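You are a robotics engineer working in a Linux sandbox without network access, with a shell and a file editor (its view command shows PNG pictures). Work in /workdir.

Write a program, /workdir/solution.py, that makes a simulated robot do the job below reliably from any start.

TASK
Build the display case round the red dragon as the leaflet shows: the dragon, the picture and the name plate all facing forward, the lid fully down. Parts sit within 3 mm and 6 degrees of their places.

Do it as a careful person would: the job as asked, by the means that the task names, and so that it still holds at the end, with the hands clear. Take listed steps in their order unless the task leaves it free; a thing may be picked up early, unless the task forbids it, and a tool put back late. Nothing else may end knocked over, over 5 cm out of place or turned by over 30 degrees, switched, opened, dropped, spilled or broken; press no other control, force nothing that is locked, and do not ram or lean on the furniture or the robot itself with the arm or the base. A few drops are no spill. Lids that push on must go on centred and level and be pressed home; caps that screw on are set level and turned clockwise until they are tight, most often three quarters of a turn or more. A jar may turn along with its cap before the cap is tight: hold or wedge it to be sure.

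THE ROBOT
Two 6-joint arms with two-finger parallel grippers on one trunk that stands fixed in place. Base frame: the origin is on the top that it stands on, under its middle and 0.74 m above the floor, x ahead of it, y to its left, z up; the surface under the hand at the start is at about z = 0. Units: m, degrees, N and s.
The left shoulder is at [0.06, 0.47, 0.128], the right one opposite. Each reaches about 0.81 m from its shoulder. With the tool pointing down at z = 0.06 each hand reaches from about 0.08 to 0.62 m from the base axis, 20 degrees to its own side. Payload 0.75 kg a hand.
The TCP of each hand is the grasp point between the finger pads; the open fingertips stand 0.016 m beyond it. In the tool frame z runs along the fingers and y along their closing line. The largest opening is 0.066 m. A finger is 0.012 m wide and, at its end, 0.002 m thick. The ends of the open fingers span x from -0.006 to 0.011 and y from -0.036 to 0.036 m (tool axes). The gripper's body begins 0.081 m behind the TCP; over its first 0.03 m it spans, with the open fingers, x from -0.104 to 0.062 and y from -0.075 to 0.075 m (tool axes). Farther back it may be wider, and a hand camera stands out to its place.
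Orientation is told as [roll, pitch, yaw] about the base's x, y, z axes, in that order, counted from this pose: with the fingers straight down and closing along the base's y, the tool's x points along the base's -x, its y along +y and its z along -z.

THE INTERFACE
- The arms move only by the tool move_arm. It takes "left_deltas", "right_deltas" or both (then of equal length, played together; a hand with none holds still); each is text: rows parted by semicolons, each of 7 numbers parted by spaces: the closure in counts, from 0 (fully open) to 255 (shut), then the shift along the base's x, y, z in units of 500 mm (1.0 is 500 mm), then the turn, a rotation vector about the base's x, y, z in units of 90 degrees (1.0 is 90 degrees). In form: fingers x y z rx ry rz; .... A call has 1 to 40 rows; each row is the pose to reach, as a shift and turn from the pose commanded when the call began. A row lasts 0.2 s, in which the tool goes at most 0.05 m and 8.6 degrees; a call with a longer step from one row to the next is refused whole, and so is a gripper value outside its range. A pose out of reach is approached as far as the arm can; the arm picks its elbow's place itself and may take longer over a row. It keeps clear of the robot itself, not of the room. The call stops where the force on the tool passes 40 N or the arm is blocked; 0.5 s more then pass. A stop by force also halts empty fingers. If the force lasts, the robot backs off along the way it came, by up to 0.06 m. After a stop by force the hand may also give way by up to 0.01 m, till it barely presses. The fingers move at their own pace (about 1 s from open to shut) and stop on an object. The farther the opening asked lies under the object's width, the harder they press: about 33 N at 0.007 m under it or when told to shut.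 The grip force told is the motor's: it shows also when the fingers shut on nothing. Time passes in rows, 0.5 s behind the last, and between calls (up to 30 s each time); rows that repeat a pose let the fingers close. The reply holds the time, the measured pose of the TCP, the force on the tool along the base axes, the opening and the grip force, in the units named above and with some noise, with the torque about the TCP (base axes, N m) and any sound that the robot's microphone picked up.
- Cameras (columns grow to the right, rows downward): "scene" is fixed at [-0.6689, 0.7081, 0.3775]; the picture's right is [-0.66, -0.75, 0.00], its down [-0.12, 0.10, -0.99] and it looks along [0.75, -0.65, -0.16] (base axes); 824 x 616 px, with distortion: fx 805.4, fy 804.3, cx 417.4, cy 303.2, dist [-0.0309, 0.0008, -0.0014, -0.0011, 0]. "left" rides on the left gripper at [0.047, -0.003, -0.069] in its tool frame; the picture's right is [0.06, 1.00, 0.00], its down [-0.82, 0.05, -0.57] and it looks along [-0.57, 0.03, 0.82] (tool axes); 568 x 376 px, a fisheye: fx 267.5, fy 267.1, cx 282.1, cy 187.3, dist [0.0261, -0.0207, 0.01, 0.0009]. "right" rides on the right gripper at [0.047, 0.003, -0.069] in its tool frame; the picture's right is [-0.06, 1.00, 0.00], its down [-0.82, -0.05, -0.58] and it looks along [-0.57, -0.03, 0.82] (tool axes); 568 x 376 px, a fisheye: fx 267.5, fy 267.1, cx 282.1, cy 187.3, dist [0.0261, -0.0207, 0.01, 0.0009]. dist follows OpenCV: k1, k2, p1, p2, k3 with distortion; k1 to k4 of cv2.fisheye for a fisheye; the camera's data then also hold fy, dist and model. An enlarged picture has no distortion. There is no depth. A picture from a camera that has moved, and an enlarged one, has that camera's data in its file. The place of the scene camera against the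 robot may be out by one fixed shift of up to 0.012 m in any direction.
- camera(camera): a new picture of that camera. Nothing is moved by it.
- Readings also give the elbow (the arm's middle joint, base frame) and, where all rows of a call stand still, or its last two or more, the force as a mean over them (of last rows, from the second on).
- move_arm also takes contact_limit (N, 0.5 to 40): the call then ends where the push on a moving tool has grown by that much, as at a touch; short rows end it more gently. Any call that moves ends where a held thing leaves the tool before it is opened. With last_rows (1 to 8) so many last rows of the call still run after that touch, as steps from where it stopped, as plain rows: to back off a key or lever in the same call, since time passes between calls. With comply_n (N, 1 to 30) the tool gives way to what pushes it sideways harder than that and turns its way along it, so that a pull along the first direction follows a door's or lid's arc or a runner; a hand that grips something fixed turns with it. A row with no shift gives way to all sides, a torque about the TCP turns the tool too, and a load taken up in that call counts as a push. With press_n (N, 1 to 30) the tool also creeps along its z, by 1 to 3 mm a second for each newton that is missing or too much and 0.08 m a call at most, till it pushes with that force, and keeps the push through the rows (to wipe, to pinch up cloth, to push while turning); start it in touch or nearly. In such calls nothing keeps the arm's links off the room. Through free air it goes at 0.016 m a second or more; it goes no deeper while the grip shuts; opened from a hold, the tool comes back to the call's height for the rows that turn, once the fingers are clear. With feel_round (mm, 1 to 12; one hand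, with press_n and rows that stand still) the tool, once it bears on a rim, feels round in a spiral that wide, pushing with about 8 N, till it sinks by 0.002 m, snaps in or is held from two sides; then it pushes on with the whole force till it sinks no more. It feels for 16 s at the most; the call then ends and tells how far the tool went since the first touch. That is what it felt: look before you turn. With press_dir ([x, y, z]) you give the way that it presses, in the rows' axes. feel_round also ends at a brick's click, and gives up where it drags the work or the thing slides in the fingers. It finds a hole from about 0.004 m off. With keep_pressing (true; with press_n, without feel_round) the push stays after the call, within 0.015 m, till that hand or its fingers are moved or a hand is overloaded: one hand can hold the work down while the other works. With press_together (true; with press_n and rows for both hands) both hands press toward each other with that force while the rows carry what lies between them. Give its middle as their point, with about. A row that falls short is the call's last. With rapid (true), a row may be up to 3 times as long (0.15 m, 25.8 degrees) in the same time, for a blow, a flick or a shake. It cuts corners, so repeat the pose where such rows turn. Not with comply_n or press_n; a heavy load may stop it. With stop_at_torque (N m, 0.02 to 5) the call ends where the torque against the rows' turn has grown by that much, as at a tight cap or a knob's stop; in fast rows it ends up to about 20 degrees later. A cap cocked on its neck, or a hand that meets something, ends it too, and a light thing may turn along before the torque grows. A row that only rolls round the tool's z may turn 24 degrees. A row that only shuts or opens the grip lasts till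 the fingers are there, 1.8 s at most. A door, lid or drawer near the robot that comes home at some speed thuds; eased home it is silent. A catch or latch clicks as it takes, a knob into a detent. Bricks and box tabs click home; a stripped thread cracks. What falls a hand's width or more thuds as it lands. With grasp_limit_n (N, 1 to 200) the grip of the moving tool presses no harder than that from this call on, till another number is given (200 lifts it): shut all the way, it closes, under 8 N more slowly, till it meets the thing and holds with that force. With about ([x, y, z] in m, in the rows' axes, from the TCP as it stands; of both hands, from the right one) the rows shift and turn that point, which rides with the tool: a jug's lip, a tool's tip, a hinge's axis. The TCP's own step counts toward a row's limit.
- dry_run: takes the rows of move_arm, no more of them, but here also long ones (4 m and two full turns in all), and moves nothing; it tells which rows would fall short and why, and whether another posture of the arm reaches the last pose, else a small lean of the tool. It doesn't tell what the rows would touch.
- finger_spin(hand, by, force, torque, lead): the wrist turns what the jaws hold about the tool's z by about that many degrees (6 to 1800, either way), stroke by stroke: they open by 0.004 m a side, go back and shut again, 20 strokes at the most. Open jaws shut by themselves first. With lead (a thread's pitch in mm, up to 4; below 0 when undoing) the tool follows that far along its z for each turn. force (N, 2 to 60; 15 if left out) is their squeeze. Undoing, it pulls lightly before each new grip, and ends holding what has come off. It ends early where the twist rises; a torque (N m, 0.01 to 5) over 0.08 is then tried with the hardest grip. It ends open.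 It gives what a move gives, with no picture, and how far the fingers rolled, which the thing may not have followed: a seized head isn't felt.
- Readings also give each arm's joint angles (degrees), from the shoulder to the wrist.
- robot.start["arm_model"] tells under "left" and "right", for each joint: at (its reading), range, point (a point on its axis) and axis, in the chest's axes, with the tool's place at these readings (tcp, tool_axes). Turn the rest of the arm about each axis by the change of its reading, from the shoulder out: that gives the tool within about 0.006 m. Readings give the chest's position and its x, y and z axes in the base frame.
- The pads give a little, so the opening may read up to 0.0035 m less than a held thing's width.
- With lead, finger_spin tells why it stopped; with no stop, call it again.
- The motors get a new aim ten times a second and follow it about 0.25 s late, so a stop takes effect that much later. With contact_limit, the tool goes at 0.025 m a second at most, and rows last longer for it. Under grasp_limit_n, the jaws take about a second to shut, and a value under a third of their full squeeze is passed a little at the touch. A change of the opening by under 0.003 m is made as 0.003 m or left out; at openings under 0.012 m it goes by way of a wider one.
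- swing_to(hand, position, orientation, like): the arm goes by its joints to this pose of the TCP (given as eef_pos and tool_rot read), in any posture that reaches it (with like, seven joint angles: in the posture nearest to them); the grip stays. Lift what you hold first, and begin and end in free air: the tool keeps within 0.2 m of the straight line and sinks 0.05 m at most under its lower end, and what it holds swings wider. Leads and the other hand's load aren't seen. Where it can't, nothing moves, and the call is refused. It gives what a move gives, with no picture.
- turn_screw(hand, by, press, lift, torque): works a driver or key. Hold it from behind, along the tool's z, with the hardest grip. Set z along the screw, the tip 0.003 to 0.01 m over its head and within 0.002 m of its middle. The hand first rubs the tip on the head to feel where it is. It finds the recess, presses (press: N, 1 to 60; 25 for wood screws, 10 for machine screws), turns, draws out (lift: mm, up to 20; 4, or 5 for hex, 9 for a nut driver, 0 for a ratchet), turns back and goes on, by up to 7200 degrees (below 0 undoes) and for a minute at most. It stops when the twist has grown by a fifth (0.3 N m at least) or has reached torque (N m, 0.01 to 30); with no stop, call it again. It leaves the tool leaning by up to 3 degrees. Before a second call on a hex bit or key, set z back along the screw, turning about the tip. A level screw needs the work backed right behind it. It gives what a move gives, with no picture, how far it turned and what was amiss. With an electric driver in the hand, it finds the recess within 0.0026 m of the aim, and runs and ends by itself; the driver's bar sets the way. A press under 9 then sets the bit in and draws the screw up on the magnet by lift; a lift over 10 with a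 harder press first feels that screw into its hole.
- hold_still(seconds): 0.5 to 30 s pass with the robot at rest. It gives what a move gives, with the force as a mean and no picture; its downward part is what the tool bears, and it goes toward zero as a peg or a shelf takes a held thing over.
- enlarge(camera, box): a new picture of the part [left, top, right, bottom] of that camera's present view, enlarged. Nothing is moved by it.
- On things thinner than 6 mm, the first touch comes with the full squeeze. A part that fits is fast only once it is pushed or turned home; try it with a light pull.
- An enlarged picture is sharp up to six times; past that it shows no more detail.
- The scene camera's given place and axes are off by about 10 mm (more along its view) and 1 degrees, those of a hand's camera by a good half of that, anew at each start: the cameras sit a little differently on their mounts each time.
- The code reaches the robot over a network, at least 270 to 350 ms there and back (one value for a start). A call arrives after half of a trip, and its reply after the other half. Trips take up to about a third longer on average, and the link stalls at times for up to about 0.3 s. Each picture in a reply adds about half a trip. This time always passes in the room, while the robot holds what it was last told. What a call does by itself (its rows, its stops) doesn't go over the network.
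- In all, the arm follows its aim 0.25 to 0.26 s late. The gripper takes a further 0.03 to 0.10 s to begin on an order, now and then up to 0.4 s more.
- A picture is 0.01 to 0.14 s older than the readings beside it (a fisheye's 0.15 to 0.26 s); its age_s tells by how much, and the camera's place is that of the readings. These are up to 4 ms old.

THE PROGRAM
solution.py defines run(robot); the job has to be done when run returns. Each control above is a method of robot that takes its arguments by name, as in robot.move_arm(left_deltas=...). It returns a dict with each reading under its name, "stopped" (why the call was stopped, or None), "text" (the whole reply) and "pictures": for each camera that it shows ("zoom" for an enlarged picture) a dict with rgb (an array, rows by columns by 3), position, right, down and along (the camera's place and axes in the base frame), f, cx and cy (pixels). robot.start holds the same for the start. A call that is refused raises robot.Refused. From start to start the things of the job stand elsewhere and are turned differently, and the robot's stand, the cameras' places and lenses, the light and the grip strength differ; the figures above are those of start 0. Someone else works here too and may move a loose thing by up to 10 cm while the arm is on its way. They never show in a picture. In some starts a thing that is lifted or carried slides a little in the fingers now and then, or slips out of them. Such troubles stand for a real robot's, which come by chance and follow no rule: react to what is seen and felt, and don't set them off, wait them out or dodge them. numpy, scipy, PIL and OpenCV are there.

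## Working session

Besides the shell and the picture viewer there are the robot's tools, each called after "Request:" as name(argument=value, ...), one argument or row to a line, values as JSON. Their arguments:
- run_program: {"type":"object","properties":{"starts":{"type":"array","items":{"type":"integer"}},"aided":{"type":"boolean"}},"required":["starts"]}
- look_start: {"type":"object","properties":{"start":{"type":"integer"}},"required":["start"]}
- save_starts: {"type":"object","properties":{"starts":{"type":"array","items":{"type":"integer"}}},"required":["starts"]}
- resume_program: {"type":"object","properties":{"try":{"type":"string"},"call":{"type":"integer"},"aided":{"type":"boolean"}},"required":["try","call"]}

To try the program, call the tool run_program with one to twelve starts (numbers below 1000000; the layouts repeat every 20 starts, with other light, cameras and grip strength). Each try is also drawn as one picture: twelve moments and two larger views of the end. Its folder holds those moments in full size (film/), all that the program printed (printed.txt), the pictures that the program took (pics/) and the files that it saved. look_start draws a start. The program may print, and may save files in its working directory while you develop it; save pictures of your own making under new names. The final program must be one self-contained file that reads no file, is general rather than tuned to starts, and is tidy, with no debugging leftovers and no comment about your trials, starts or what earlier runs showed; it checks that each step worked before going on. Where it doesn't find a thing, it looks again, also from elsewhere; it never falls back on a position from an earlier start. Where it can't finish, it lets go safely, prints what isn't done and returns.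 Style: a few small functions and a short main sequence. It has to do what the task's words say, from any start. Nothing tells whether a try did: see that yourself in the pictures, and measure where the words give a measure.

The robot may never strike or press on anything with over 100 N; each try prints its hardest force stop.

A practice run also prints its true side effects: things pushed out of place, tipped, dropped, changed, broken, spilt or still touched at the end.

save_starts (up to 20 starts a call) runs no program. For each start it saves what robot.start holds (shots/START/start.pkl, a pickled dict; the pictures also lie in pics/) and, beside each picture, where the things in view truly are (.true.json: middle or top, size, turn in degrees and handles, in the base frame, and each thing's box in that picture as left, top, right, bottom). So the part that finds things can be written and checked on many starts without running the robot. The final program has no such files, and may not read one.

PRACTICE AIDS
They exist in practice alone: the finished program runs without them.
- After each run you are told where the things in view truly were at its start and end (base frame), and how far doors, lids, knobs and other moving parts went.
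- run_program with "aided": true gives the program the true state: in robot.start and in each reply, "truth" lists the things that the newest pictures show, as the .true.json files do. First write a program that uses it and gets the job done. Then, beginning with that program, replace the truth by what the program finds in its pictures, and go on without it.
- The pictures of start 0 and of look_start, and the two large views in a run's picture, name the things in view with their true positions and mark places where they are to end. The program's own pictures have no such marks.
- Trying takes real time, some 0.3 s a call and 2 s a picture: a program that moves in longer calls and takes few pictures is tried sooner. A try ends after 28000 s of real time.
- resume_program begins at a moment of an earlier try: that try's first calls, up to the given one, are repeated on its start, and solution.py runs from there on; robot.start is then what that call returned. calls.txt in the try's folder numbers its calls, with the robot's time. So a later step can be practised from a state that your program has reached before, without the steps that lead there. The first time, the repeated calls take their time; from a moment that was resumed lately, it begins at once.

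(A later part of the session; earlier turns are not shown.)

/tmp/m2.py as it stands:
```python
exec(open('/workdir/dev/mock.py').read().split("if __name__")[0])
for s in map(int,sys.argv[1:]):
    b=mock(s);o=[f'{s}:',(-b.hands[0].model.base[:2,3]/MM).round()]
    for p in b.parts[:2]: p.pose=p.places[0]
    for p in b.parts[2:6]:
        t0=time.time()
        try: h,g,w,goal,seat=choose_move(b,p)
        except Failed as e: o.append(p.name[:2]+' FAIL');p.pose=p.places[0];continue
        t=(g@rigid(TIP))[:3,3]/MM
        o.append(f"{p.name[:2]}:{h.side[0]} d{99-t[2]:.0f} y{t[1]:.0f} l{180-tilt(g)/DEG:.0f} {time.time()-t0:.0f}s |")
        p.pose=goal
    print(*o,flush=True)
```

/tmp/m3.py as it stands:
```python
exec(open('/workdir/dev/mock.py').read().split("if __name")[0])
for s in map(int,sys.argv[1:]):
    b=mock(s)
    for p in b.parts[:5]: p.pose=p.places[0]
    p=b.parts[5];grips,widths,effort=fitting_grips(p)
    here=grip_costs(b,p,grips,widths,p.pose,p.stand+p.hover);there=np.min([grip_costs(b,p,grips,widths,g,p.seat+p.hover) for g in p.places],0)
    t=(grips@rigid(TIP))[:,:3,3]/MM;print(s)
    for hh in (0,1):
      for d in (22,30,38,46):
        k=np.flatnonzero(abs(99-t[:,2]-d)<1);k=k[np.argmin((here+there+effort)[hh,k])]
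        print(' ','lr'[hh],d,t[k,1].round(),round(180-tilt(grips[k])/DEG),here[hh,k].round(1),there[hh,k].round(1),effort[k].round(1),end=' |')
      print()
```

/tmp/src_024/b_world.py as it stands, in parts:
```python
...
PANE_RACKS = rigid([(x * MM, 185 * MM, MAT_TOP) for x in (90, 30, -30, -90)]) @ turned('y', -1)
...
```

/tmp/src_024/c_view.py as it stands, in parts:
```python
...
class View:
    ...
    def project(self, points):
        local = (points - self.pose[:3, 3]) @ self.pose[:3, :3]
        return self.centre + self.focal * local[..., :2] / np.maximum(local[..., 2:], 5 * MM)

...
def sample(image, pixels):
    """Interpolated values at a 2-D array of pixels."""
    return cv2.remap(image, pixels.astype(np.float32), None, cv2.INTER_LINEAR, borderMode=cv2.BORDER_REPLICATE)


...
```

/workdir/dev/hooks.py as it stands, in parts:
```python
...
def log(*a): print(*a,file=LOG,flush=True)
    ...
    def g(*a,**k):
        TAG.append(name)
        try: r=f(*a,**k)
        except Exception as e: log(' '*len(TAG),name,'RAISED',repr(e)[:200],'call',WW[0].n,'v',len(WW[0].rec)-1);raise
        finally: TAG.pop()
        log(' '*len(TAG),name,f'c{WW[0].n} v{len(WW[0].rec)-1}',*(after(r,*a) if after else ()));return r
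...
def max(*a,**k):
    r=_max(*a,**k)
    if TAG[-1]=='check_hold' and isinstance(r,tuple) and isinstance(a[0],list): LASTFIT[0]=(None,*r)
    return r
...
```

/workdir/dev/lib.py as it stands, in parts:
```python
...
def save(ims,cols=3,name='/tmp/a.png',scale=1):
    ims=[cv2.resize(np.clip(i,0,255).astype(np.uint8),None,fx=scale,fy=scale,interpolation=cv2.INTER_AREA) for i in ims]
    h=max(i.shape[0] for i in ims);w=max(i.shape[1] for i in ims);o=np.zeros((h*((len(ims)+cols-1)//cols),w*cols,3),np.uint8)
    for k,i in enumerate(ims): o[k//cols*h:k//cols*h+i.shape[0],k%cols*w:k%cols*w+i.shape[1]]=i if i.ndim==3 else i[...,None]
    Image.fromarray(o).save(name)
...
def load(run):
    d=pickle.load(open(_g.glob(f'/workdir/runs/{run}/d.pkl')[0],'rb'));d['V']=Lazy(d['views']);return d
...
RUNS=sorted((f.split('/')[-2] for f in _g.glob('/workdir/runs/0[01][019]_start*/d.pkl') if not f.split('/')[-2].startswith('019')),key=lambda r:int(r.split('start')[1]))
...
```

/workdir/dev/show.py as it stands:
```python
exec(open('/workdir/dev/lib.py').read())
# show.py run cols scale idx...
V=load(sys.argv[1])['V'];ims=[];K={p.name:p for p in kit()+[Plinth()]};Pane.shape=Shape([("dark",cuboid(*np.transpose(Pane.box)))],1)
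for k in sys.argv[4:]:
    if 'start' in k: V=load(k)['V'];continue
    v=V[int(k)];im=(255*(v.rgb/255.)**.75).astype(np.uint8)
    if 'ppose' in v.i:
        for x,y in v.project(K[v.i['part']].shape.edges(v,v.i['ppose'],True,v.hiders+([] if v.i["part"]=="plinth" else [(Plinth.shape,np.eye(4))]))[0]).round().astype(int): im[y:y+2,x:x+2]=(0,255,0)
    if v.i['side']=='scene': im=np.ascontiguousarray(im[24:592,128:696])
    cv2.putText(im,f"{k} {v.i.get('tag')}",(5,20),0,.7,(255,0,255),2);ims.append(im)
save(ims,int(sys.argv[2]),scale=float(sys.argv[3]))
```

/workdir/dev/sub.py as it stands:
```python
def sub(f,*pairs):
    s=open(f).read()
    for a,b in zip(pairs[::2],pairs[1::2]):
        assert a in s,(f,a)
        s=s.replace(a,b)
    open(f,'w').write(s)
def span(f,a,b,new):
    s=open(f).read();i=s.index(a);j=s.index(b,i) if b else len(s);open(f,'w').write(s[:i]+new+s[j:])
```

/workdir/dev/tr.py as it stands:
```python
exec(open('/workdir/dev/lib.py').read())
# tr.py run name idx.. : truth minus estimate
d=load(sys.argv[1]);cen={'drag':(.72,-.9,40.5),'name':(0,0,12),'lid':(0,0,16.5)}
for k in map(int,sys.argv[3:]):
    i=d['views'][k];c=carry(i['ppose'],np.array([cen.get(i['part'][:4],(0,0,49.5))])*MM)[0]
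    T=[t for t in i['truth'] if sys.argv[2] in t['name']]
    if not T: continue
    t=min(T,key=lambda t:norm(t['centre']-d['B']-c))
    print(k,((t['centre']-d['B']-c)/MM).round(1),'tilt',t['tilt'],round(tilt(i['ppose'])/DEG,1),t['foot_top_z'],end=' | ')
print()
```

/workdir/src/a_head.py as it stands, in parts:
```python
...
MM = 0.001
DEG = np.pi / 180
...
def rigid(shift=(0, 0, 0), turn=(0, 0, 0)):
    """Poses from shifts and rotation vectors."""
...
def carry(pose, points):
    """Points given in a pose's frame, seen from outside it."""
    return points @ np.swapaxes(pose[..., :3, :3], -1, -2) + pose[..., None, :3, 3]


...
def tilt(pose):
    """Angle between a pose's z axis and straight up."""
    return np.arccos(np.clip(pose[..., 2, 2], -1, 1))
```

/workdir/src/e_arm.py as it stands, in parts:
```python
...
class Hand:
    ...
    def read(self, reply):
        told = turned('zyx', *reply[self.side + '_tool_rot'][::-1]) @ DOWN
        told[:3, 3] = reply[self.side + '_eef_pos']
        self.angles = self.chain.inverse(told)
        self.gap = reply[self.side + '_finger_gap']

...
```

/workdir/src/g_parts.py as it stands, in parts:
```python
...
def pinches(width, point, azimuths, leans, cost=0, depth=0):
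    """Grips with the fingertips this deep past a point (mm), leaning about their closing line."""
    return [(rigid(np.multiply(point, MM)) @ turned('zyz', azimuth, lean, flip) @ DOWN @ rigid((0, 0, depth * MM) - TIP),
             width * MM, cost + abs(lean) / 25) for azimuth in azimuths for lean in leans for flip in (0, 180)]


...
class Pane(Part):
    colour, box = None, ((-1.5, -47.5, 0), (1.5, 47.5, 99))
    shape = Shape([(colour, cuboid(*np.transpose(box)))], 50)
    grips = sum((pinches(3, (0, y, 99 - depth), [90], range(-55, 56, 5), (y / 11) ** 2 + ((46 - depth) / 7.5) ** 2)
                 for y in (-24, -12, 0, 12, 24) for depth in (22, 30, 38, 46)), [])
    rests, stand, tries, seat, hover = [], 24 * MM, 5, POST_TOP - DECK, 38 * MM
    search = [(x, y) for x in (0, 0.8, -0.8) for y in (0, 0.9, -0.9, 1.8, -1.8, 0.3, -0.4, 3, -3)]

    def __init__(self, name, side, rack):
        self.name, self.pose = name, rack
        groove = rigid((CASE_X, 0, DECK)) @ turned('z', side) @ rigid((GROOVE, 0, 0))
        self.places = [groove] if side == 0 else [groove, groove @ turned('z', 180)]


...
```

```bash
cd /workdir && python3 dev/tr.py 027_start23 pane 81 82 83 84 85 86 88 92 96 100 105 110; echo; python3 dev/tr.py 027_start4 pane 78 79 80 81 82 83 85 90 95 100 107; cat > dev/tilts.py <<'E'
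exec(open('/workdir/dev/lib.py').read())
import re
# tilts.py runprefix: per pane grip: lean, y, depth, then true tilt and slide at each check_hold
for r in sorted(_g.glob(f'/workdir/runs/{sys.argv[1]}*')):
    d=load(r.split('/')[-1]);on=False
    for l in open(r+'/log.txt'):
        w=l.split()
        if w[0]=='choose_move':
            on='pane' in l or 'backdrop' in l;n=0
            if on: g=np.array(re.findall(r'\[([^\]]*)\]',l)[0].split(),float);print(f"\n{r.split('/')[-1]} {w[3][:2]} y{g[1]:.0f} d{99-g[2]:.0f} l{g[4]:.0f}:",end=' ')
        if on and w[0]=='check_hold' and 'RAISED' not in l and n<7:
            n+=1;i=d['views'][int(w[2][1:])];c=carry(i['ppose'],np.array([(0,0,49.5)])*MM)[0]
            T=[t for t in i['truth'] if 'pane' in t['name']];t=min(T,key=lambda t:norm(t['centre']-d['B']-c));e=(t['centre']-d['B']-c)@i['ppose'][:3,:3]/MM
            print(f"{t['tilt']:.0f}/{tilt(i['ppose'])/DEG:.0f}({e[1]:.0f},{e[2]:.0f})",end=' ')
E
python3 dev/tilts.py 027
```

```text
81 [-0.1  0.   0.5] tilt 1 1.0 [0.008, 0.107] | 82 [0.  0.6 0.2] tilt 1 0.8 [0.062, 0.162] | 83 [ 1.5 -0.2 -2.3] tilt 4 0.5 [0.165, 0.27] | 84 [ 1.2  0.  -2.2] tilt 4 0.4 [0.148, 0.254] | 85 [ 1.6  0.5 -2.7] tilt 5 0.4 [0.146, 0.253] | 86 [ 1.4  0.2 -2.8] tilt 4 0.6 [0.145, 0.25] | 88 [ 1.8  0.2 -2.1] tilt 4 0.8 [0.145, 0.25] | 92 [ 1.7 -0.  -2.2] tilt 3 1.6 [0.146, 0.25] | 96 [ 1.4 -0.3 -2.1] tilt 6 0.8 [0.146, 0.254] | 100 [ 1.5  0.1 -2.4] tilt 7 1.5 [0.143, 0.253] | 105 [ 2.1  0.  -2.4] tilt 6 0.9 [0.143, 0.252] | 110 [ 2.1 -0.4 -3.1] tilt 4 1.7 [0.146, 0.251] | 

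78 [-0.1  0.   0.5] tilt 1 1.0 [0.008, 0.107] | 79 [  0.6   2.1 -10.4] tilt 8 1.2 [0.053, 0.165] | 80 [  0.3  -1.6 -11.1] tilt 9 0.5 [0.16, 0.273] | 81 [  0.3  -1.8 -11. ] tilt 9 0.1 [0.134, 0.246] | 82 [ -0.2  -1.6 -10.9] tilt 9 0.5 [0.137, 0.251] | 83 [ -0.2  -1.8 -11. ] tilt 9 0.4 [0.137, 0.249] | 85 [  0.5  -1.6 -11. ] tilt 8 0.9 [0.136, 0.248] | 90 [  0.4  -1.7 -11.1] tilt 9 0.3 [0.139, 0.251] | 95 [  0.2  -2.7 -13.6] tilt 11 0.2 [0.135, 0.251] | 100 [ -0.2  -3.5 -18.4] tilt 14 0.5 [0.13, 0.25] | 107 [ -0.3  -2.9 -25. ] tilt 14 1.7 [0.128, 0.248] | 

027_start20 ba y0 d38 l-15: 1/1(-1,-0) 0/0(-1,0) 0/0(0,0) 
027_start20 le y0 d46 l-0: 1/1(-0,-16) 1/1(-1,-24) 1/0(-0,-24) 0/1(-0,-25) 
027_start20 fr y0 d46 l-0: 1/1(1,-0) 0/0(1,0) 0/0(1,-0) 0/0(0,0) 
027_start20 ri y12 d46 l-30: 1/1(-0,0) 1/1(-0,0) 0/0(0,-0) 
027_start23 ba y0 d38 l-25: 1/1(0,-0) 0/0(1,0) 0/0(0,-0) 
027_start23 le y0 d46 l5: 1/1(-0,0) 1/1(0,-4) 0/0(-0,-5) 
027_start23 fr y0 d46 l-10: 1/1(-0,0) 1/1(-1,0) 0/0(-0,0) 
027_start23 ri y24 d38 l-45: 1/1(1,0) 4/1(1,-2) 4/0(1,-2) 5/0(2,-3) 4/1(1,-3) 5/1(1,-3) 4/1(2,-2) 
027_start23 ri y24 d38 l-45: 1/1(9,0) 1/1(9,-0) 0/0(9,-0) 0/0(9,-1) 1/1(9,-1) 1/1(9,-0) 1/1(9,0) 
027_start23 ri y24 d38 l-45: 1/1(12,-0) 2/1(12,-4) 2/0(13,-3) 3/0(13,-3) 2/0(12,-4) 4/1(12,-3) 2/1(12,-4) 
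027_start23 ri y24 d38 l-45: 1/1(23,-0) 1/1(22,-1) 0/0(22,-0) 0/0(23,-1) 0/0(23,-0) 1/1(22,-0) 1/1(22,0) 
027_start23 ri y24 d38 l-45: 1/1(26,0) 2/1(26,-5) 1/0(26,-5) 0/1(25,-5) 1/0(25,-5) 0/1(26,-5) 2/1(26,-5) 
027_start24 ba y12 d46 l35: 1/1(0,-0) 0/0(1,-0) 0/0(-0,-0) 1/0(-0,-1) 0/1(1,-0) 1/1(-0,0) 
027_start24 le y0 d38 l-30: 1/1(1,0) 0/0(-0,-0) 0/0(-0,-0) 
027_start24 fr y12 d46 l-25: 1/1(1,0) 1/1(1,1) 0/0(0,0) 1/1(1,1) 0/1(1,0) 1/1(1,0) 1/1(1,0) 
027_start24 ri y12 d38 l-30: 1/1(1,1) 0/0(1,0) 0/0(1,1) 
027_start27 ba y0 d38 l-25: 1/1(0,0) 0/0(1,-0) 0/0(0,-1) 1/1(1,-0) 0/0(1,-0) 
027_start27 le y0 d46 l-20: 1/1(2,1) 1/1(2,0) 0/1(2,0) 1/1(1,1) 0/1(2,1) 2/1(2,1) 2/1(2,0) 
027_start27 fr y0 d46 l-10: 1/1(0,-0) 0/1(0,0) 0/0(-1,-0) 
027_start27 ri y0 d38 l-10: 1/1(1,-0) 0/0(1,0) 0/0(0,-0) 
027_start30 ba y0 d38 l-20: 1/1(-0,0) 0/0(-0,0) 0/0(0,0) 0/0(0,0) 
027_start30 le y0 d46 l-0: 1/1(-0,0) 0/1(0,0) 0/0(0,-0) 
027_start30 fr y0 d46 l-0: 1/1(0,1) 0/0(0,1) 0/0(-0,0) 
027_start30 ri y12 d46 l-30: 1/1(0,0) 1/1(1,-0) 0/0(1,0) 
027_start33 ba y0 d38 l-15: 1/1(1,-0) 0/0(0,0) 0/0(0,0) 0/0(0,1) 
027_start33 le y0 d46 l-0: 1/1(-0,0) 1/1(-1,0) 0/0(-0,0) 
027_start33 fr y0 d46 l-0: 1/1(0,0) 0/1(-0,-0) 0/0(-0,-1) 
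027_start33 ri y12 d46 l-30: 1/1(0,1) 1/1(0,0) 0/0(0,0) 1/1(0,0) 1/0(0,1) 0/1(0,1) 2/1(0,1) 
027_start36 ba y0 d46 l5: 1/1(0,0) 0/0(-0,0) 0/0(0,0) 0/0(1,0) 1/1(-0,-0) 1/1(0,-0) 1/1(1,-0) 
027_start36 le y0 d46 l-0: 1/1(0,0) 1/0(0,0) 0/0(0,-0) 
027_start36 fr y0 d46 l-0: 1/1(-0,-0) 0/0(-1,0) 0/0(-0,0) 
027_start36 ri y0 d38 l-20: 1/1(-0,1) 1/1(0,1) 0/0(1,0) 1/1(0,-0) 
027_start4 ba y0 d46 l-40: 1/1(-2,1) 0/0(-1,0) 0/0(-1,0) 0/0(-1,0) 1/1(-1,0) 1/1(-1,0) 
027_start4 le y0 d38 l-30: 1/1(-0,0) 1/1(-0,-3) 1/0(-0,-10) 2/1(1,-9) 1/0(0,-15) 
027_start4 fr y12 d46 l-25: 8/1(2,-10) 9/0(2,-11) 9/0(2,-11) 9/0(2,-11) 9/0(2,-11) 10/1(2,-10) 8/1(2,-11) 
027_start4 fr y12 d46 l-25: 1/1(-6,-0) 2/0(-6,-1) 2/0(-6,-1) 3/1(-6,-0) 2/0(-6,-1) 3/1(-6,-1) 1/1(-6,-1) 
027_start4 fr y-12 d46 l-25: 1/1(-4,0) 0/0(-4,1) 0/0(-5,0) 0/0(-5,1) 0/0(-4,-0) 1/1(-4,1) 1/1(-5,-0) 
027_start4 fr y12 d46 l-25: 6/1(-2,-12) 9/0(-1,-15) 9/0(-1,-14) 12/1(0,-17) 11/1(1,-18) 12/1(0,-17) 11/1(-0,-18) 
027_start4 fr y-12 d46 l-25: 
```

```bash
cd /workdir; sh dev/lg 027_start24 | grep -E "(locate|choose_move|RAISED).*(plate|plinth)" | cut -c1-130 | head -36
```

```text
 locate c20 v12 plinth [0.1 -0.1 -0 0 0 0 ]
 locate c37 v22 name plate [-81.7 -149.9 8 -0 0 8.9]
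 locate c90 v42 plinth [0 0 -0 -0 -0 -0]
 choose_move c90 v42 name plate right [0.3 0 10.6 0 -20 0 ] 0.056 [-66 0 31 -0 -0 -0] 0.007
 locate c130 v52 name plate [-64 0.5 31 0 -4.2 0.1]
 locate c134 v54 plinth [0.3 -0.1 -0 0 0 -0.1]
 choose_move c134 v54 name plate right [0.3 0 10.6 0 -20 0 ] 0.056 [-65.7 0.1 31 0 0 -0.1] 0.007
 locate c168 v64 name plate [-64.1 0.6 31 0.1 -4 -0.3]
 locate c172 v66 plinth [0 0.1 -0 -0 -0 -0.1]
 choose_move c172 v66 name plate right [0.3 0 10.6 0 -20 0 ] 0.056 [-66 0.2 31 -0 -0 -0.1] 0.007
 locate c208 v76 name plate [-63.9 0.5 31.4 0.1 -4.7 0.1]
 locate c212 v78 plinth [0.4 0.1 -0 0 0 -0.2]
 choose_move c212 v78 name plate right [0.3 0 10.6 0 -20 0 ] 0.056 [-65.6 0.4 31 0 0 -0.2] 0.007
 locate c248 v88 name plate [-63.9 0.6 31.1 0.2 -3.9 -0.2]
 locate c252 v90 plinth [-0 0.1 -0 -0 -0 -0.2]
 choose_move c252 v90 name plate right [0.3 0 10.6 0 -20 0 ] 0.056 [-66 0.3 31 -0 -0 -0.2] 0.007
 locate c286 v100 name plate [-64.1 0.7 31.2 -0.2 -3.8 -0.2]
 locate c290 v102 plinth [-0.1 0.1 -0 0 -0 -0.2]
 choose_move c290 v102 name plate right [0.3 0 10.6 0 -20 0 ] 0.056 [-66.1 0.3 31 0 -0 -0.2] 0.007
 locate c328 v112 name plate [-64.6 0.9 31.6 0.4 -4.3 0.2]
 locate c332 v114 plinth [0.4 0.1 -0 -0 0 -0.2]
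 choose_move c332 v114 name plate right [0.3 0 10.6 0 -20 0 ] 0.056 [-65.6 0.4 31 -0 0 -0.2] 0.007
 locate c368 v124 name plate [-63.9 0.5 31.4 -0.6 -3.8 -0.4]
 locate c372 v126 plinth [0.1 0.2 -0 0 -0 -0.1]
 choose_move c372 v126 name plate right [0.3 0 10.6 0 -20 0 ] 0.056 [-65.9 0.4 31 0 -0 -0.1] 0.007
 locate c408 v136 name plate [-64.2 0.7 31.4 -0.1 -4.2 0.2]
 locate c412 v138 plinth [0.6 0 0 0 0 -0.2]
 choose_move c412 v138 name plate right [0.3 0 10.6 0 -20 0 ] 0.056 [-65.4 0.3 31 0 0 -0.2] 0.007
 locate c448 v148 name plate [-64.3 0.7 31.1 0 -4 -0.1]
 locate c452 v150 plinth [0.5 0.3 0 0 0 -0.3]
 choose_move c452 v150 name plate right [0.3 0 10.6 0 -20 0 ] 0.056 [-65.5 0.6 31 0 0 -0.3] 0.007
 L RAISED Failed('the name plate is no longer where it was') call 460 v 153
 pick RAISED Failed('the name plate is no longer where it was') call 460 v 153
 locate c467 v157 name plate [-64.8 -0.1 31.4 -0.1 -3.2 -0.3]
 locate c471 v159 plinth [0.1 0.2 -0 -0 -0 -0.1]
 locate c573 v170 plinth [0.5 -0.1 0 0 0 -0 ]
```

```bash
cd /workdir && rm -f /tmp/a.png; grep -n "find_panes" runs/027_start23/log.txt runs/027_start4/log.txt runs/027_start30/log.txt; sh dev/lg 027_start30 | grep -A2 "choose_move.*pane" | cut -c1-80; python3 dev/show.py 027_start23 3 0.8 10 79 80 027_start30 10 027_start4 76 77
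```

```text
runs/027_start23/log.txt:4:  find_panes c15 v10
runs/027_start4/log.txt:4:  find_panes c15 v10
runs/027_start30/log.txt:4:  find_panes c15 v10
 choose_move c229 v62 left pane left [0 0 53 0 -0 -90] 0.003 [9.9 49.6 38 -0 -0 
 travel c230 v62 [1 -0 2]
 L c231 v63 loc1 j0.5 m0.55 [30 185 8 0 -1 0] 
--
 choose_move c293 v70 front pane left [0 0 53 0 -0 90] 0.003 [-39.5 0.1 38 0 -0 
 travel c294 v70 [0 -1 1]
 L c295 v71 loc1 j0.7 m0.53 [-30 185 8 0 -1 0] 
--
 choose_move c353 v78 right pane left [0 12 53 -0 -30 90] 0.003 [10 -49.4 38 0 0
 travel c354 v78 [1 -0 1]
 L c355 v79 loc1 j0.2 m0.56 [-90 185 8 0 -1 0] 
```

View /tmp/a.png

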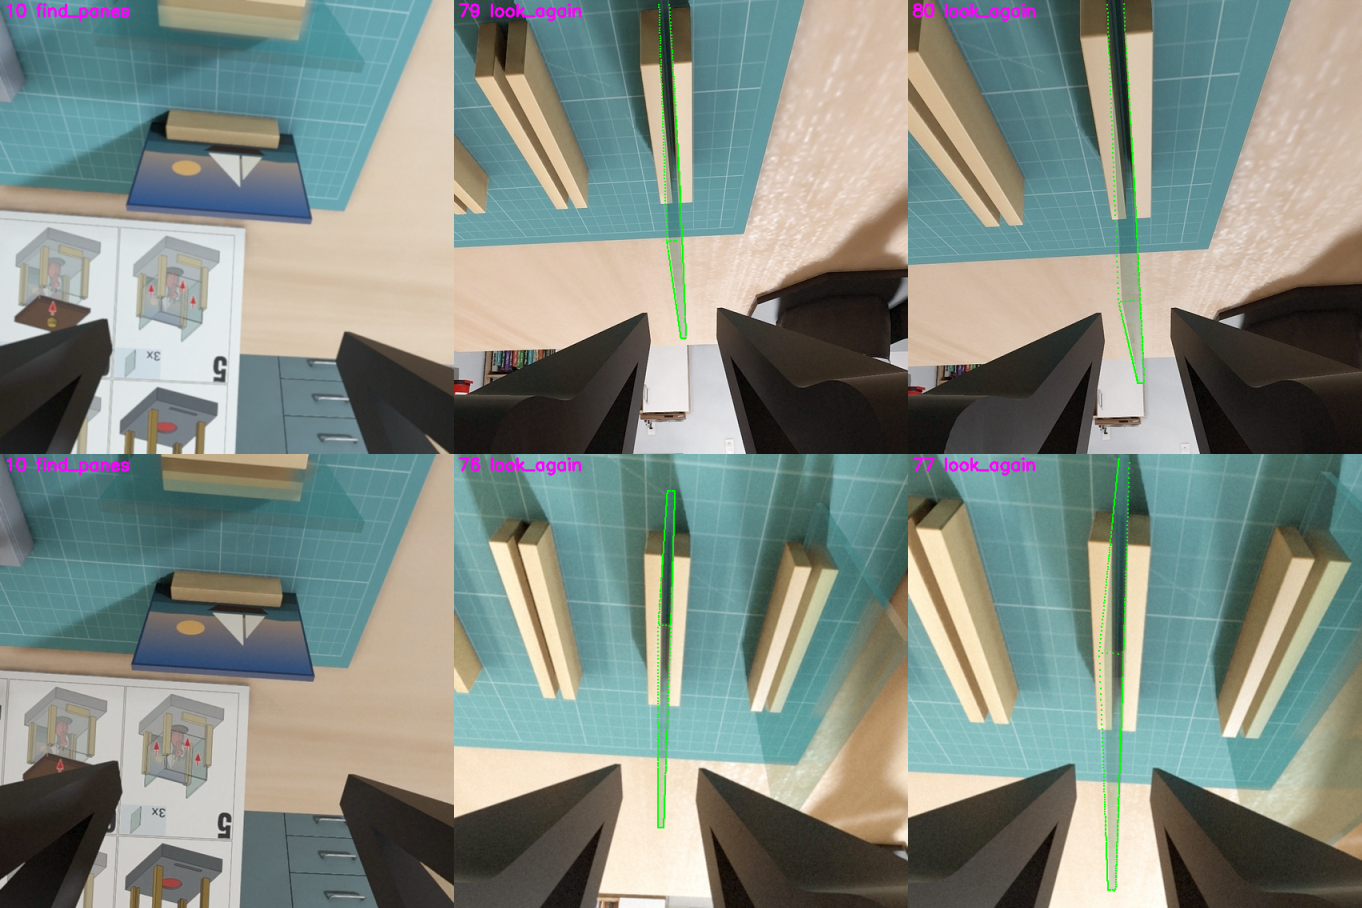

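```bash
cd /workdir && python3 dev/tilts.py '02[2345]' | grep -E ",-([3-9]|[12][0-9])\)"; echo; python3 - <<'E'
exec(open('/workdir/dev/lib.py').read())
print(RUNS)
d=load(RUNS[3]);print([(k,v.get('tag'),v.get('side'),(v['pose'][:3,3]/MM).round()) for k,v in enumerate(d['views'])][:40])
E
```

```text
022_start10 ba y0 d30 l-20: 1/1(1,-0) 0/0(-0,-11) 0/0(0,-12) 
022_start14 le y0 d30 l-0: 1/1(-0,1) 0/1(0,-6) 0/0(-0,-6) 0/0(-1,-6) 
022_start14 ri y0 d22 l-30: 1/1(0,0) 1/1(-0,-3) 0/0(0,-2) 
022_start3 le y0 d30 l-10: 1/1(-0,-17) 1/1(1,-20) 0/0(0,-21) 
022_start5 ba y0 d22 l-10: 2/2(0,0) 1/1(-0,-4) 1/1(0,-3) 1/1(0,-3) 
022_start5 fr y0 d30 l-0: 1/1(-0,0) 1/1(-0,-4) 0/0(-0,-4) 
023_start10 le y0 d30 l-0: 1/1(0,0) 1/1(0,-6) 0/0(-0,-6) 2/0(-1,-6) 2/0(-2,-7) 2/1(-2,-6) 2/2(-2,-7) 
023_start10 le y0 d30 l-0: 1/1(1,-0) 1/1(1,-3) 1/0(1,-4) 1/0(1,-4) 1/0(1,-3) 1/0(1,-3) 1/0(1,-4) 
023_start15 le y0 d30 l-0: 1/1(1,-7) 0/0(0,-6) 0/0(1,-10) 
023_start15 fr y0 d30 l-0: 1/1(-0,1) 0/0(-0,-4) 0/0(-0,-3) 0/0(-0,-3) 
024_start11 ri y0 d22 l-30: 1/1(0,0) 0/1(0,-4) 0/0(0,-3) 
025_start0 ba y0 d30 l-15: 1/1(1,-0) 0/1(0,-8) 0/0(0,-7) 
025_start11 ba y0 d30 l10: 1/1(0,1) 1/0(0,0) 0/0(0,-0) 1/1(-0,0) 1/0(-0,-3) 1/1(-0,-4) 1/1(-0,-3) 
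025_start11 ba y0 d30 l10: 1/1(1,0) 0/0(1,-2) 0/0(1,-3) 
025_start11 le y0 d30 l-0: 1/1(0,1) 2/0(0,-11) 2/0(-0,-12) 
025_start3 ba y0 d22 l25: 1/1(-0,-12) 1/0(-0,-12) 1/0(-0,-13) 0/1(-0,-12) 1/1(-1,-12) 1/1(-0,-13) 
025_start3 ri y0 d22 l-35: 1/1(-0,-1) 1/0(0,-6) 0/0(0,-6) 
025_start4 ba y0 d22 l-40: 2/0(0,-21) 1/0(1,-21) 

['010_start0', '010_start1', '010_start2', '010_start3', '010_start4', '009_start5', '010_start6', '010_start7', '010_start8', '010_start9', '011_start10', '009_start11', '011_start12', '011_start13', '011_start14', '011_start15', '011_start16', '011_start17', '011_start18', '011_start19']
[(0, 'mat', 'left', array([235., 179., 331.])), (1, 'mat', 'left', array([223., 167., 326.])), (2, 'mat', 'right', array([ 230., -160.,  333.])), (3, 'mat', 'right', array([ 225., -167.,  329.])), (4, 'rack', 'left', array([-11., 179., 270.])), (5, 'rack', 'left', array([-11., 179., 270.])), (6, 'rack', 'left', array([-102.,  212.,  240.])), (7, 'rack', 'left', array([-102.,  212.,  240.])), (8, 'rack', 'left', array([-16.,  30., 277.])), (9, 'rack', 'left', array([-16.,  30., 277.])), (10, 'survey', 'right', array([ -84., -235.,  298.])), (11, 'survey', 'right', array([ -84., -235.,  298.])), (12, 'survey', 'right', array([  47., -245.,  300.])), (13, 'survey', 'right', array([  47., -245.,  300.])), (14, 'survey', 'right', array([-122.,   -2.,  297.])), (15, 'survey', 'right', array([-122.,   -2.,  297.])), (16, 'case lid', 'right', array([  50., -184.,  214.])), (17, 'case lid', 'right', array([ -31., -245.,  187.])), (18, 'name plate', 'right', array([ -98., -158.,  207.])), (19, 'name plate', 'right', array([ -98., -158.,  207.])), (20, 'name plate', 'right', array([-166., -222.,  182.])), (21, 'name plate', 'right', array([-166., -222.,  182.])), (22, 'name plate',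 'right', array([ -22., -213.,  188.])), (23, 'name plate', 'right', array([ -22., -213.,  188.])), (24, 'dragon figurine', 'right', array([-150.,  -24.,  239.])), (25, 'dragon figurine', 'right', array([-150.,  -24.,  239.])), (26, 'dragon figurine', 'right', array([-213.,  -90.,  206.])), (27, 'dragon figurine', 'right', array([-213.,  -90.,  206.])), (28, 'dragon figurine', 'right', array([-56., -58., 220.])), (29, 'dragon figurine', 'right', array([-56., -58., 220.]))]
```

```bash
cd /workdir && cat > /tmp/e.py <<'E'
exec(open('/workdir/dev/sub.py').read())
span('src/g_parts.py','    grips = sum((pinches(3,','    rests, stand, tries, seat, hover','''    # Gripped deep and on its centre line, a pane that slides neither drops nor swings.
    grips = sum((pinches(3, (0, 0, 99 - depth), [90], range(-54, 55, 3), ((46 - depth) / 7.5) ** 2)
                 for depth in range(22, 47, 4)), [])
''')
E
python3 /tmp/e.py; (python3 /tmp/m2.py 0 1 2 3 4 > /tmp/o1 &  python3 /tmp/m2.py 5 6 7 10 > /tmp/o2; wait); cat /tmp/o1 /tmp/o2; sed -i 's/for d in (22,30,38,46)/for d in (22,26,30,34,38,42)/' /tmp/m3.py; python3 /tmp/m3.py 0 3 4 10
```

```text
0: [240.  -5.] ba:l d42 y0 l15 0s | le:l d42 y0 l0 1s | fr:l d46 y0 l0 1s | ri:r d30 y0 l30 1s |
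1: [290.  95.] ba:l d42 y0 l0 1s | le:l d42 y0 l0 1s | fr:l d42 y0 l0 1s | ri:l d42 y0 l0 1s |
2: [240. -55.] ba:l d42 y0 l24 1s | le:l d42 y0 l15 1s | fr:l d42 y0 l15 1s | ri:r d42 y0 l18 1s |
3: [340.  -5.] ba:l d38 y0 l30 1s | le:l d42 y0 l12 1s | fr:l d42 y0 l12 1s | ri:r d26 y0 l36 0s |
4: [340. -55.] ba:l d46 y0 l39 0s | le:l d38 y0 l30 0s | fr:r d38 y0 l30 0s | ri:r d34 y0 l24 0s |
5: [290.  45.] ba:l d42 y0 l9 0s | le:l d42 y0 l0 1s | fr:l d42 y0 l0 0s | ri:l d38 y0 l21 1s |
6: [240.  45.] ba:l d42 y0 l0 1s | le:l d42 y0 l0 1s | fr:l d42 y0 l0 1s | ri:l d42 y0 l15 1s |
7: [ 290. -105.] ba:r d38 y0 l27 0s | le:r d42 y0 l21 0s | fr:r d42 y0 l12 0s | ri:r d42 y0 l9 1s |
10: [340.  45.] ba:l d42 y0 l18 1s | le:l d42 y0 l0 1s | fr:l d42 y0 l0 1s | ri:l d30 y0 l30 1s |
0
  l 22 0.0 54 inf inf 12.4 |  l 26 0.0 54 inf inf 9.3 |  l 30 0.0 54 inf inf 6.7 |  l 34 0.0 54 inf inf 4.7 |  l 38 0.0 54 inf inf 3.3 |  l 42 0.0 54 inf inf 2.4 |
  r 22 0.0 33 0.0 0.0 11.6 |  r 26 0.0 30 0.4 0.0 8.3 |  r 30 0.0 30 0.2 1.3 5.8 |  r 34 0.0 30 0.1 5.5 3.8 |  r 38 0.0 54 inf inf 3.3 |  r 42 0.0 54 inf inf 2.4 |
3
  l 22 0.0 54 inf inf 12.4 |  l 26 0.0 54 inf inf 9.3 |  l 30 0.0 54 inf inf 6.7 |  l 34 0.0 54 inf inf 4.7 |  l 38 0.0 54 inf inf 3.3 |  l 42 0.0 54 inf inf 2.4 |
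  r 22 0.0 36 1.1 0.6 11.7 |  r 26 0.0 36 0.8 2.5 8.6 |  r 30 0.0 54 0.2 inf 6.7 |  r 34 0.0 54 0.2 inf 4.7 |  r 38 0.0 54 0.3 inf 3.3 |  r 42 0.0 54 0.4 inf 2.4 |
4
  l 22 0.0 54 inf inf 12.4 |  l 26 0.0 54 inf inf 9.3 |  l 30 0.0 54 inf inf 6.7 |  l 34 0.0 54 inf inf 4.7 |  l 38 0.0 54 inf inf 3.3 |  l 42 0.0 54 inf inf 2.4 |
  r 22 0.0 24 0.0 0.0 11.2 |  r 26 0.0 27 0.0 0.0 8.2 |  r 30 0.0 27 0.0 0.1 5.6 |  r 34 0.0 24 0.1 0.2 3.5 |  r 38 0.0 24 0.0 2.3 2.1 |  r 42 0.0 21 1.6 2.0 1.1 |
10
  l 22 0.0 36 0.0 0.8 11.7 |  l 26 0.0 33 0.0 1.3 8.4 |  l 30 0.0 30 0.0 3.2 5.8 |  l 34 0.0 30 0.0 6.7 3.8 |  l 38 0.0 54 1.9 inf 3.3 |  l 42 0.0 54 1.7 inf 2.4 |
  r 22 0.0 54 0.0 inf 12.4 |  r 26 0.0 54 0.0 inf 9.3 |  r 30 0.0 54 0.0 inf 6.7 |  r 34 0.0 54 0.0 inf 4.7 |  r 38 0.0 54 0.0 inf 3.3 |  r 42 0.0 54 0.0 inf 2.4 |
```

```bash
cd /workdir && rm -f /tmp/a.png; cat > /tmp/s.py <<'E'
exec(open('/workdir/dev/lib.py').read())
V=load(RUNS[3])['V'];ims=[]
for k in range(4,10):
    v=V[k];print(k,v.located,v.focal,v.rgb.shape);ims.append(255*(v.rgb/255.)**.75)
save(ims,3,scale=.8)
E
python3 /tmp/s.py
```

```text
4 True 398.0 (568, 568, 3)
5 None 221.0 (568, 568, 3)
6 True 398.0 (568, 568, 3)
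7 None 221.0 (568, 568, 3)
8 True 398.0 (568, 568, 3)
9 None 221.0 (568, 568, 3)
```

View /tmp/a.png

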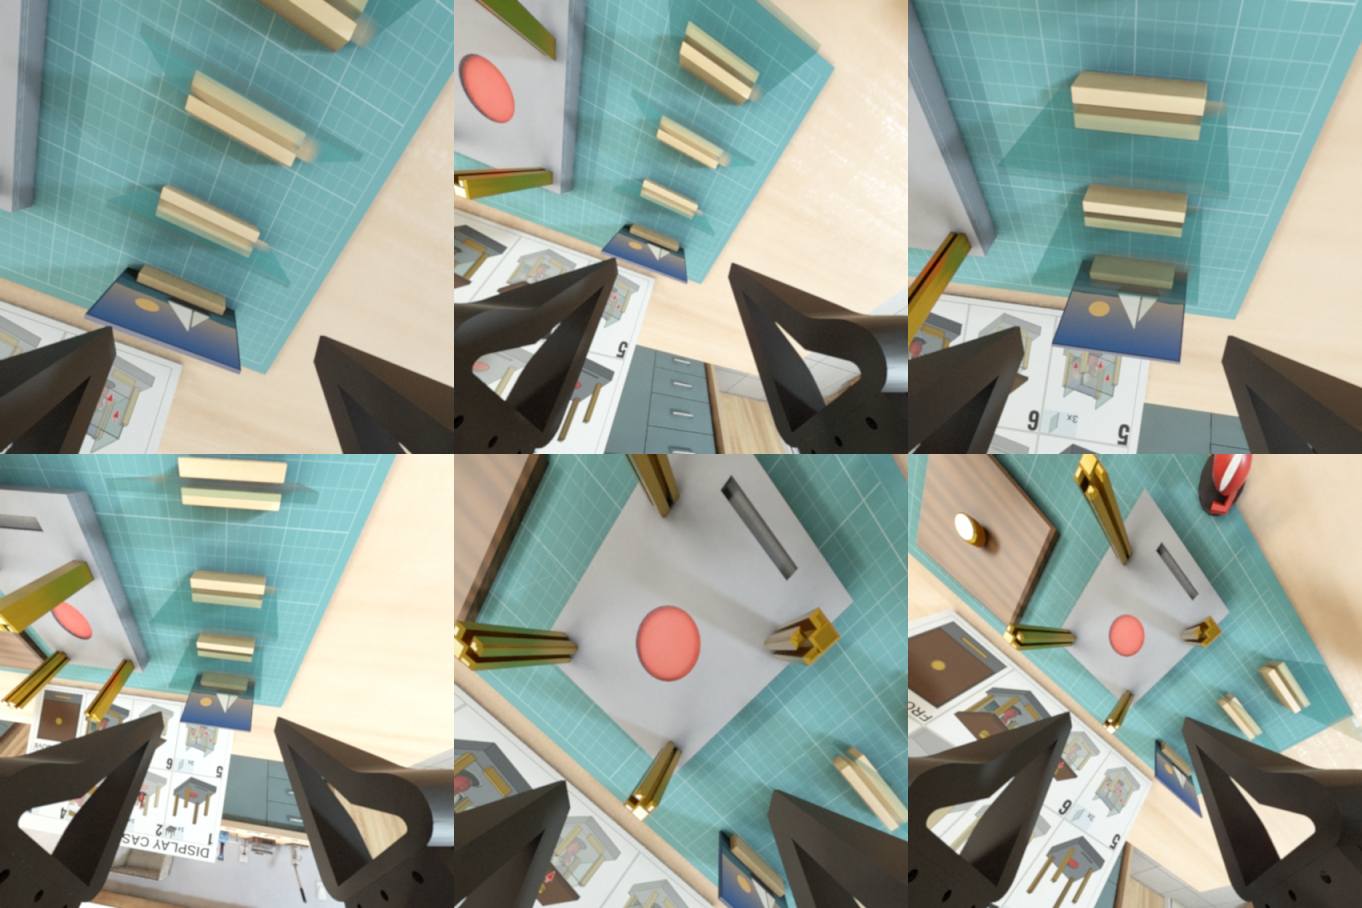

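```bash
cd /workdir && cat > /tmp/s.py <<'E'
exec(open('/workdir/dev/lib.py').read())
def score(view,pose):
    z,y=np.mgrid[8:96,-90:90.1:0.25]*MM
    face=sample(view.log@np.float32([.5,.25,.25]),view.project(carry(pose,np.stack([0*y,y,z],-1))))
    slope=np.median(ndimage.gaussian_filter(face,(1.5,2.5),(0,1)),0)
    both=np.sqrt(np.maximum(slope[380:],0)*np.maximum(-slope[:-380],0));k=both.argmax()
    rest=both.copy();rest[max(k-10,0):k+10]=0
    return y[0,k+190]/MM,both[k]*1000,rest.max()*1000
for r in RUNS:
    V=load(r)['V'];o=[]
    ks=[k for k in range(12) if V.l[k]['tag']=='rack' and V.l[k]['located']]
    for k,rack in ((ks[1],2),(ks[1],1),(ks[1],0),(ks[0],1),(ks[0],0)):
        o.append('%5.2f %4.1f/%3.1f'%score(V[k],PANE_RACKS[rack]))
    o.append('none %.1f'%score(V[ks[1]],rigid((.03,0,0))@PANE_RACKS[2])[1])
    print(r[4:].ljust(8),' | '.join(o))
E
python3 /tmp/s.py
```

```text
start0   -2.50  8.4/1.7 | -0.25 23.5/3.6 | -0.25 65.9/1.1 | -3.75 10.9/6.5 | -0.25  8.7/2.8 | none 4.5
start1    0.75 16.7/2.7 | -0.25 20.7/3.8 | -0.25 40.1/0.8 |  3.00  6.4/4.1 |  3.50  1.7/1.3 | none 2.9
start2    0.75 16.3/1.4 | -0.25 20.7/2.7 | -0.25 57.7/0.9 |  2.50  4.0/3.3 |  2.75  2.6/2.0 | none 1.9
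start3    0.75  8.9/5.9 | -0.50 24.3/4.3 |  0.00 67.4/1.6 |  2.50  7.1/4.7 |  0.00 22.7/2.1 | none 3.1
start4    1.00 18.0/2.7 | -0.25 18.9/4.2 | -0.25 45.1/1.2 |  2.50  9.1/3.8 | -14.50  1.9/1.6 | none 2.6
start5    0.75 10.6/5.0 | -0.50 25.9/4.6 | -0.25 76.1/0.8 |  2.50  8.5/4.9 |  2.75  3.8/2.1 | none 5.1
start6    0.75 13.7/1.8 | -0.25 22.1/3.8 | -0.25 55.0/0.9 |  2.00 10.3/3.7 |  3.00  2.2/1.9 | none 3.8
start7    0.75 14.0/0.7 | -0.25 18.1/4.9 | -0.25 48.4/0.6 |  2.50  8.4/2.0 |  2.75  2.9/2.1 | none 2.4
start8    1.00 11.5/2.2 | -0.25 20.7/3.8 | -0.25 62.5/0.8 |  2.50  7.6/4.5 |  2.75  2.9/1.6 | none 2.5
start9    0.50 12.2/8.4 | -0.25 23.8/5.7 | -0.25 62.0/1.0 |  3.25  7.1/3.4 | -3.25  2.0/1.4 | none 4.7
start10   0.75 17.3/2.3 | -0.25 23.3/5.2 | -0.25 50.3/0.6 |  2.50  9.8/5.0 |  3.00  2.9/1.7 | none 3.4
start11   0.75 14.7/2.6 |  0.00 18.3/4.8 | -0.50 44.7/0.7 |  2.25 10.5/4.0 | -2.75  2.0/2.0 | none 2.9
start12   0.75 16.9/4.1 | -0.50 23.1/4.7 | -0.25 52.9/1.7 |  1.75  8.3/5.6 |  2.75  3.9/2.4 | none 3.3
start13   0.75 11.6/3.1 | -0.25 21.0/3.7 | -0.50 48.1/1.4 |  2.75  5.7/2.3 |  3.25  1.8/1.7 | none 3.8
start14   0.75  8.9/1.0 | -0.25 17.9/2.7 | -0.25 54.0/0.7 |  2.00  5.9/4.2 |  2.75  2.6/2.0 | none 4.2
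start15   1.00 15.4/2.7 | -0.25 18.5/3.5 | -0.25 42.8/0.8 |  1.75  9.9/5.7 | -9.50  1.8/1.7 | none 2.2
start16   0.75 16.4/2.5 |  0.00 18.8/3.1 | -0.50 36.0/0.8 |  3.75  8.8/6.9 |  3.25  1.9/1.7 | none 2.6
start17   1.00  7.6/1.6 | -1.00 15.5/6.5 | -0.50 51.7/0.8 |  2.25  8.0/2.6 |  2.75  2.5/1.6 | none 2.7
start18   0.75  7.9/4.8 | -0.50 21.5/3.4 |  0.00 66.3/0.7 |  2.00  7.5/4.3 |  2.75  2.7/2.0 | none 3.7
start19   0.75 13.4/2.9 | -0.50 25.7/4.1 | -0.25 75.1/2.1 |  2.25  5.0/3.7 |  2.75  4.7/1.7 | none 3.9
```

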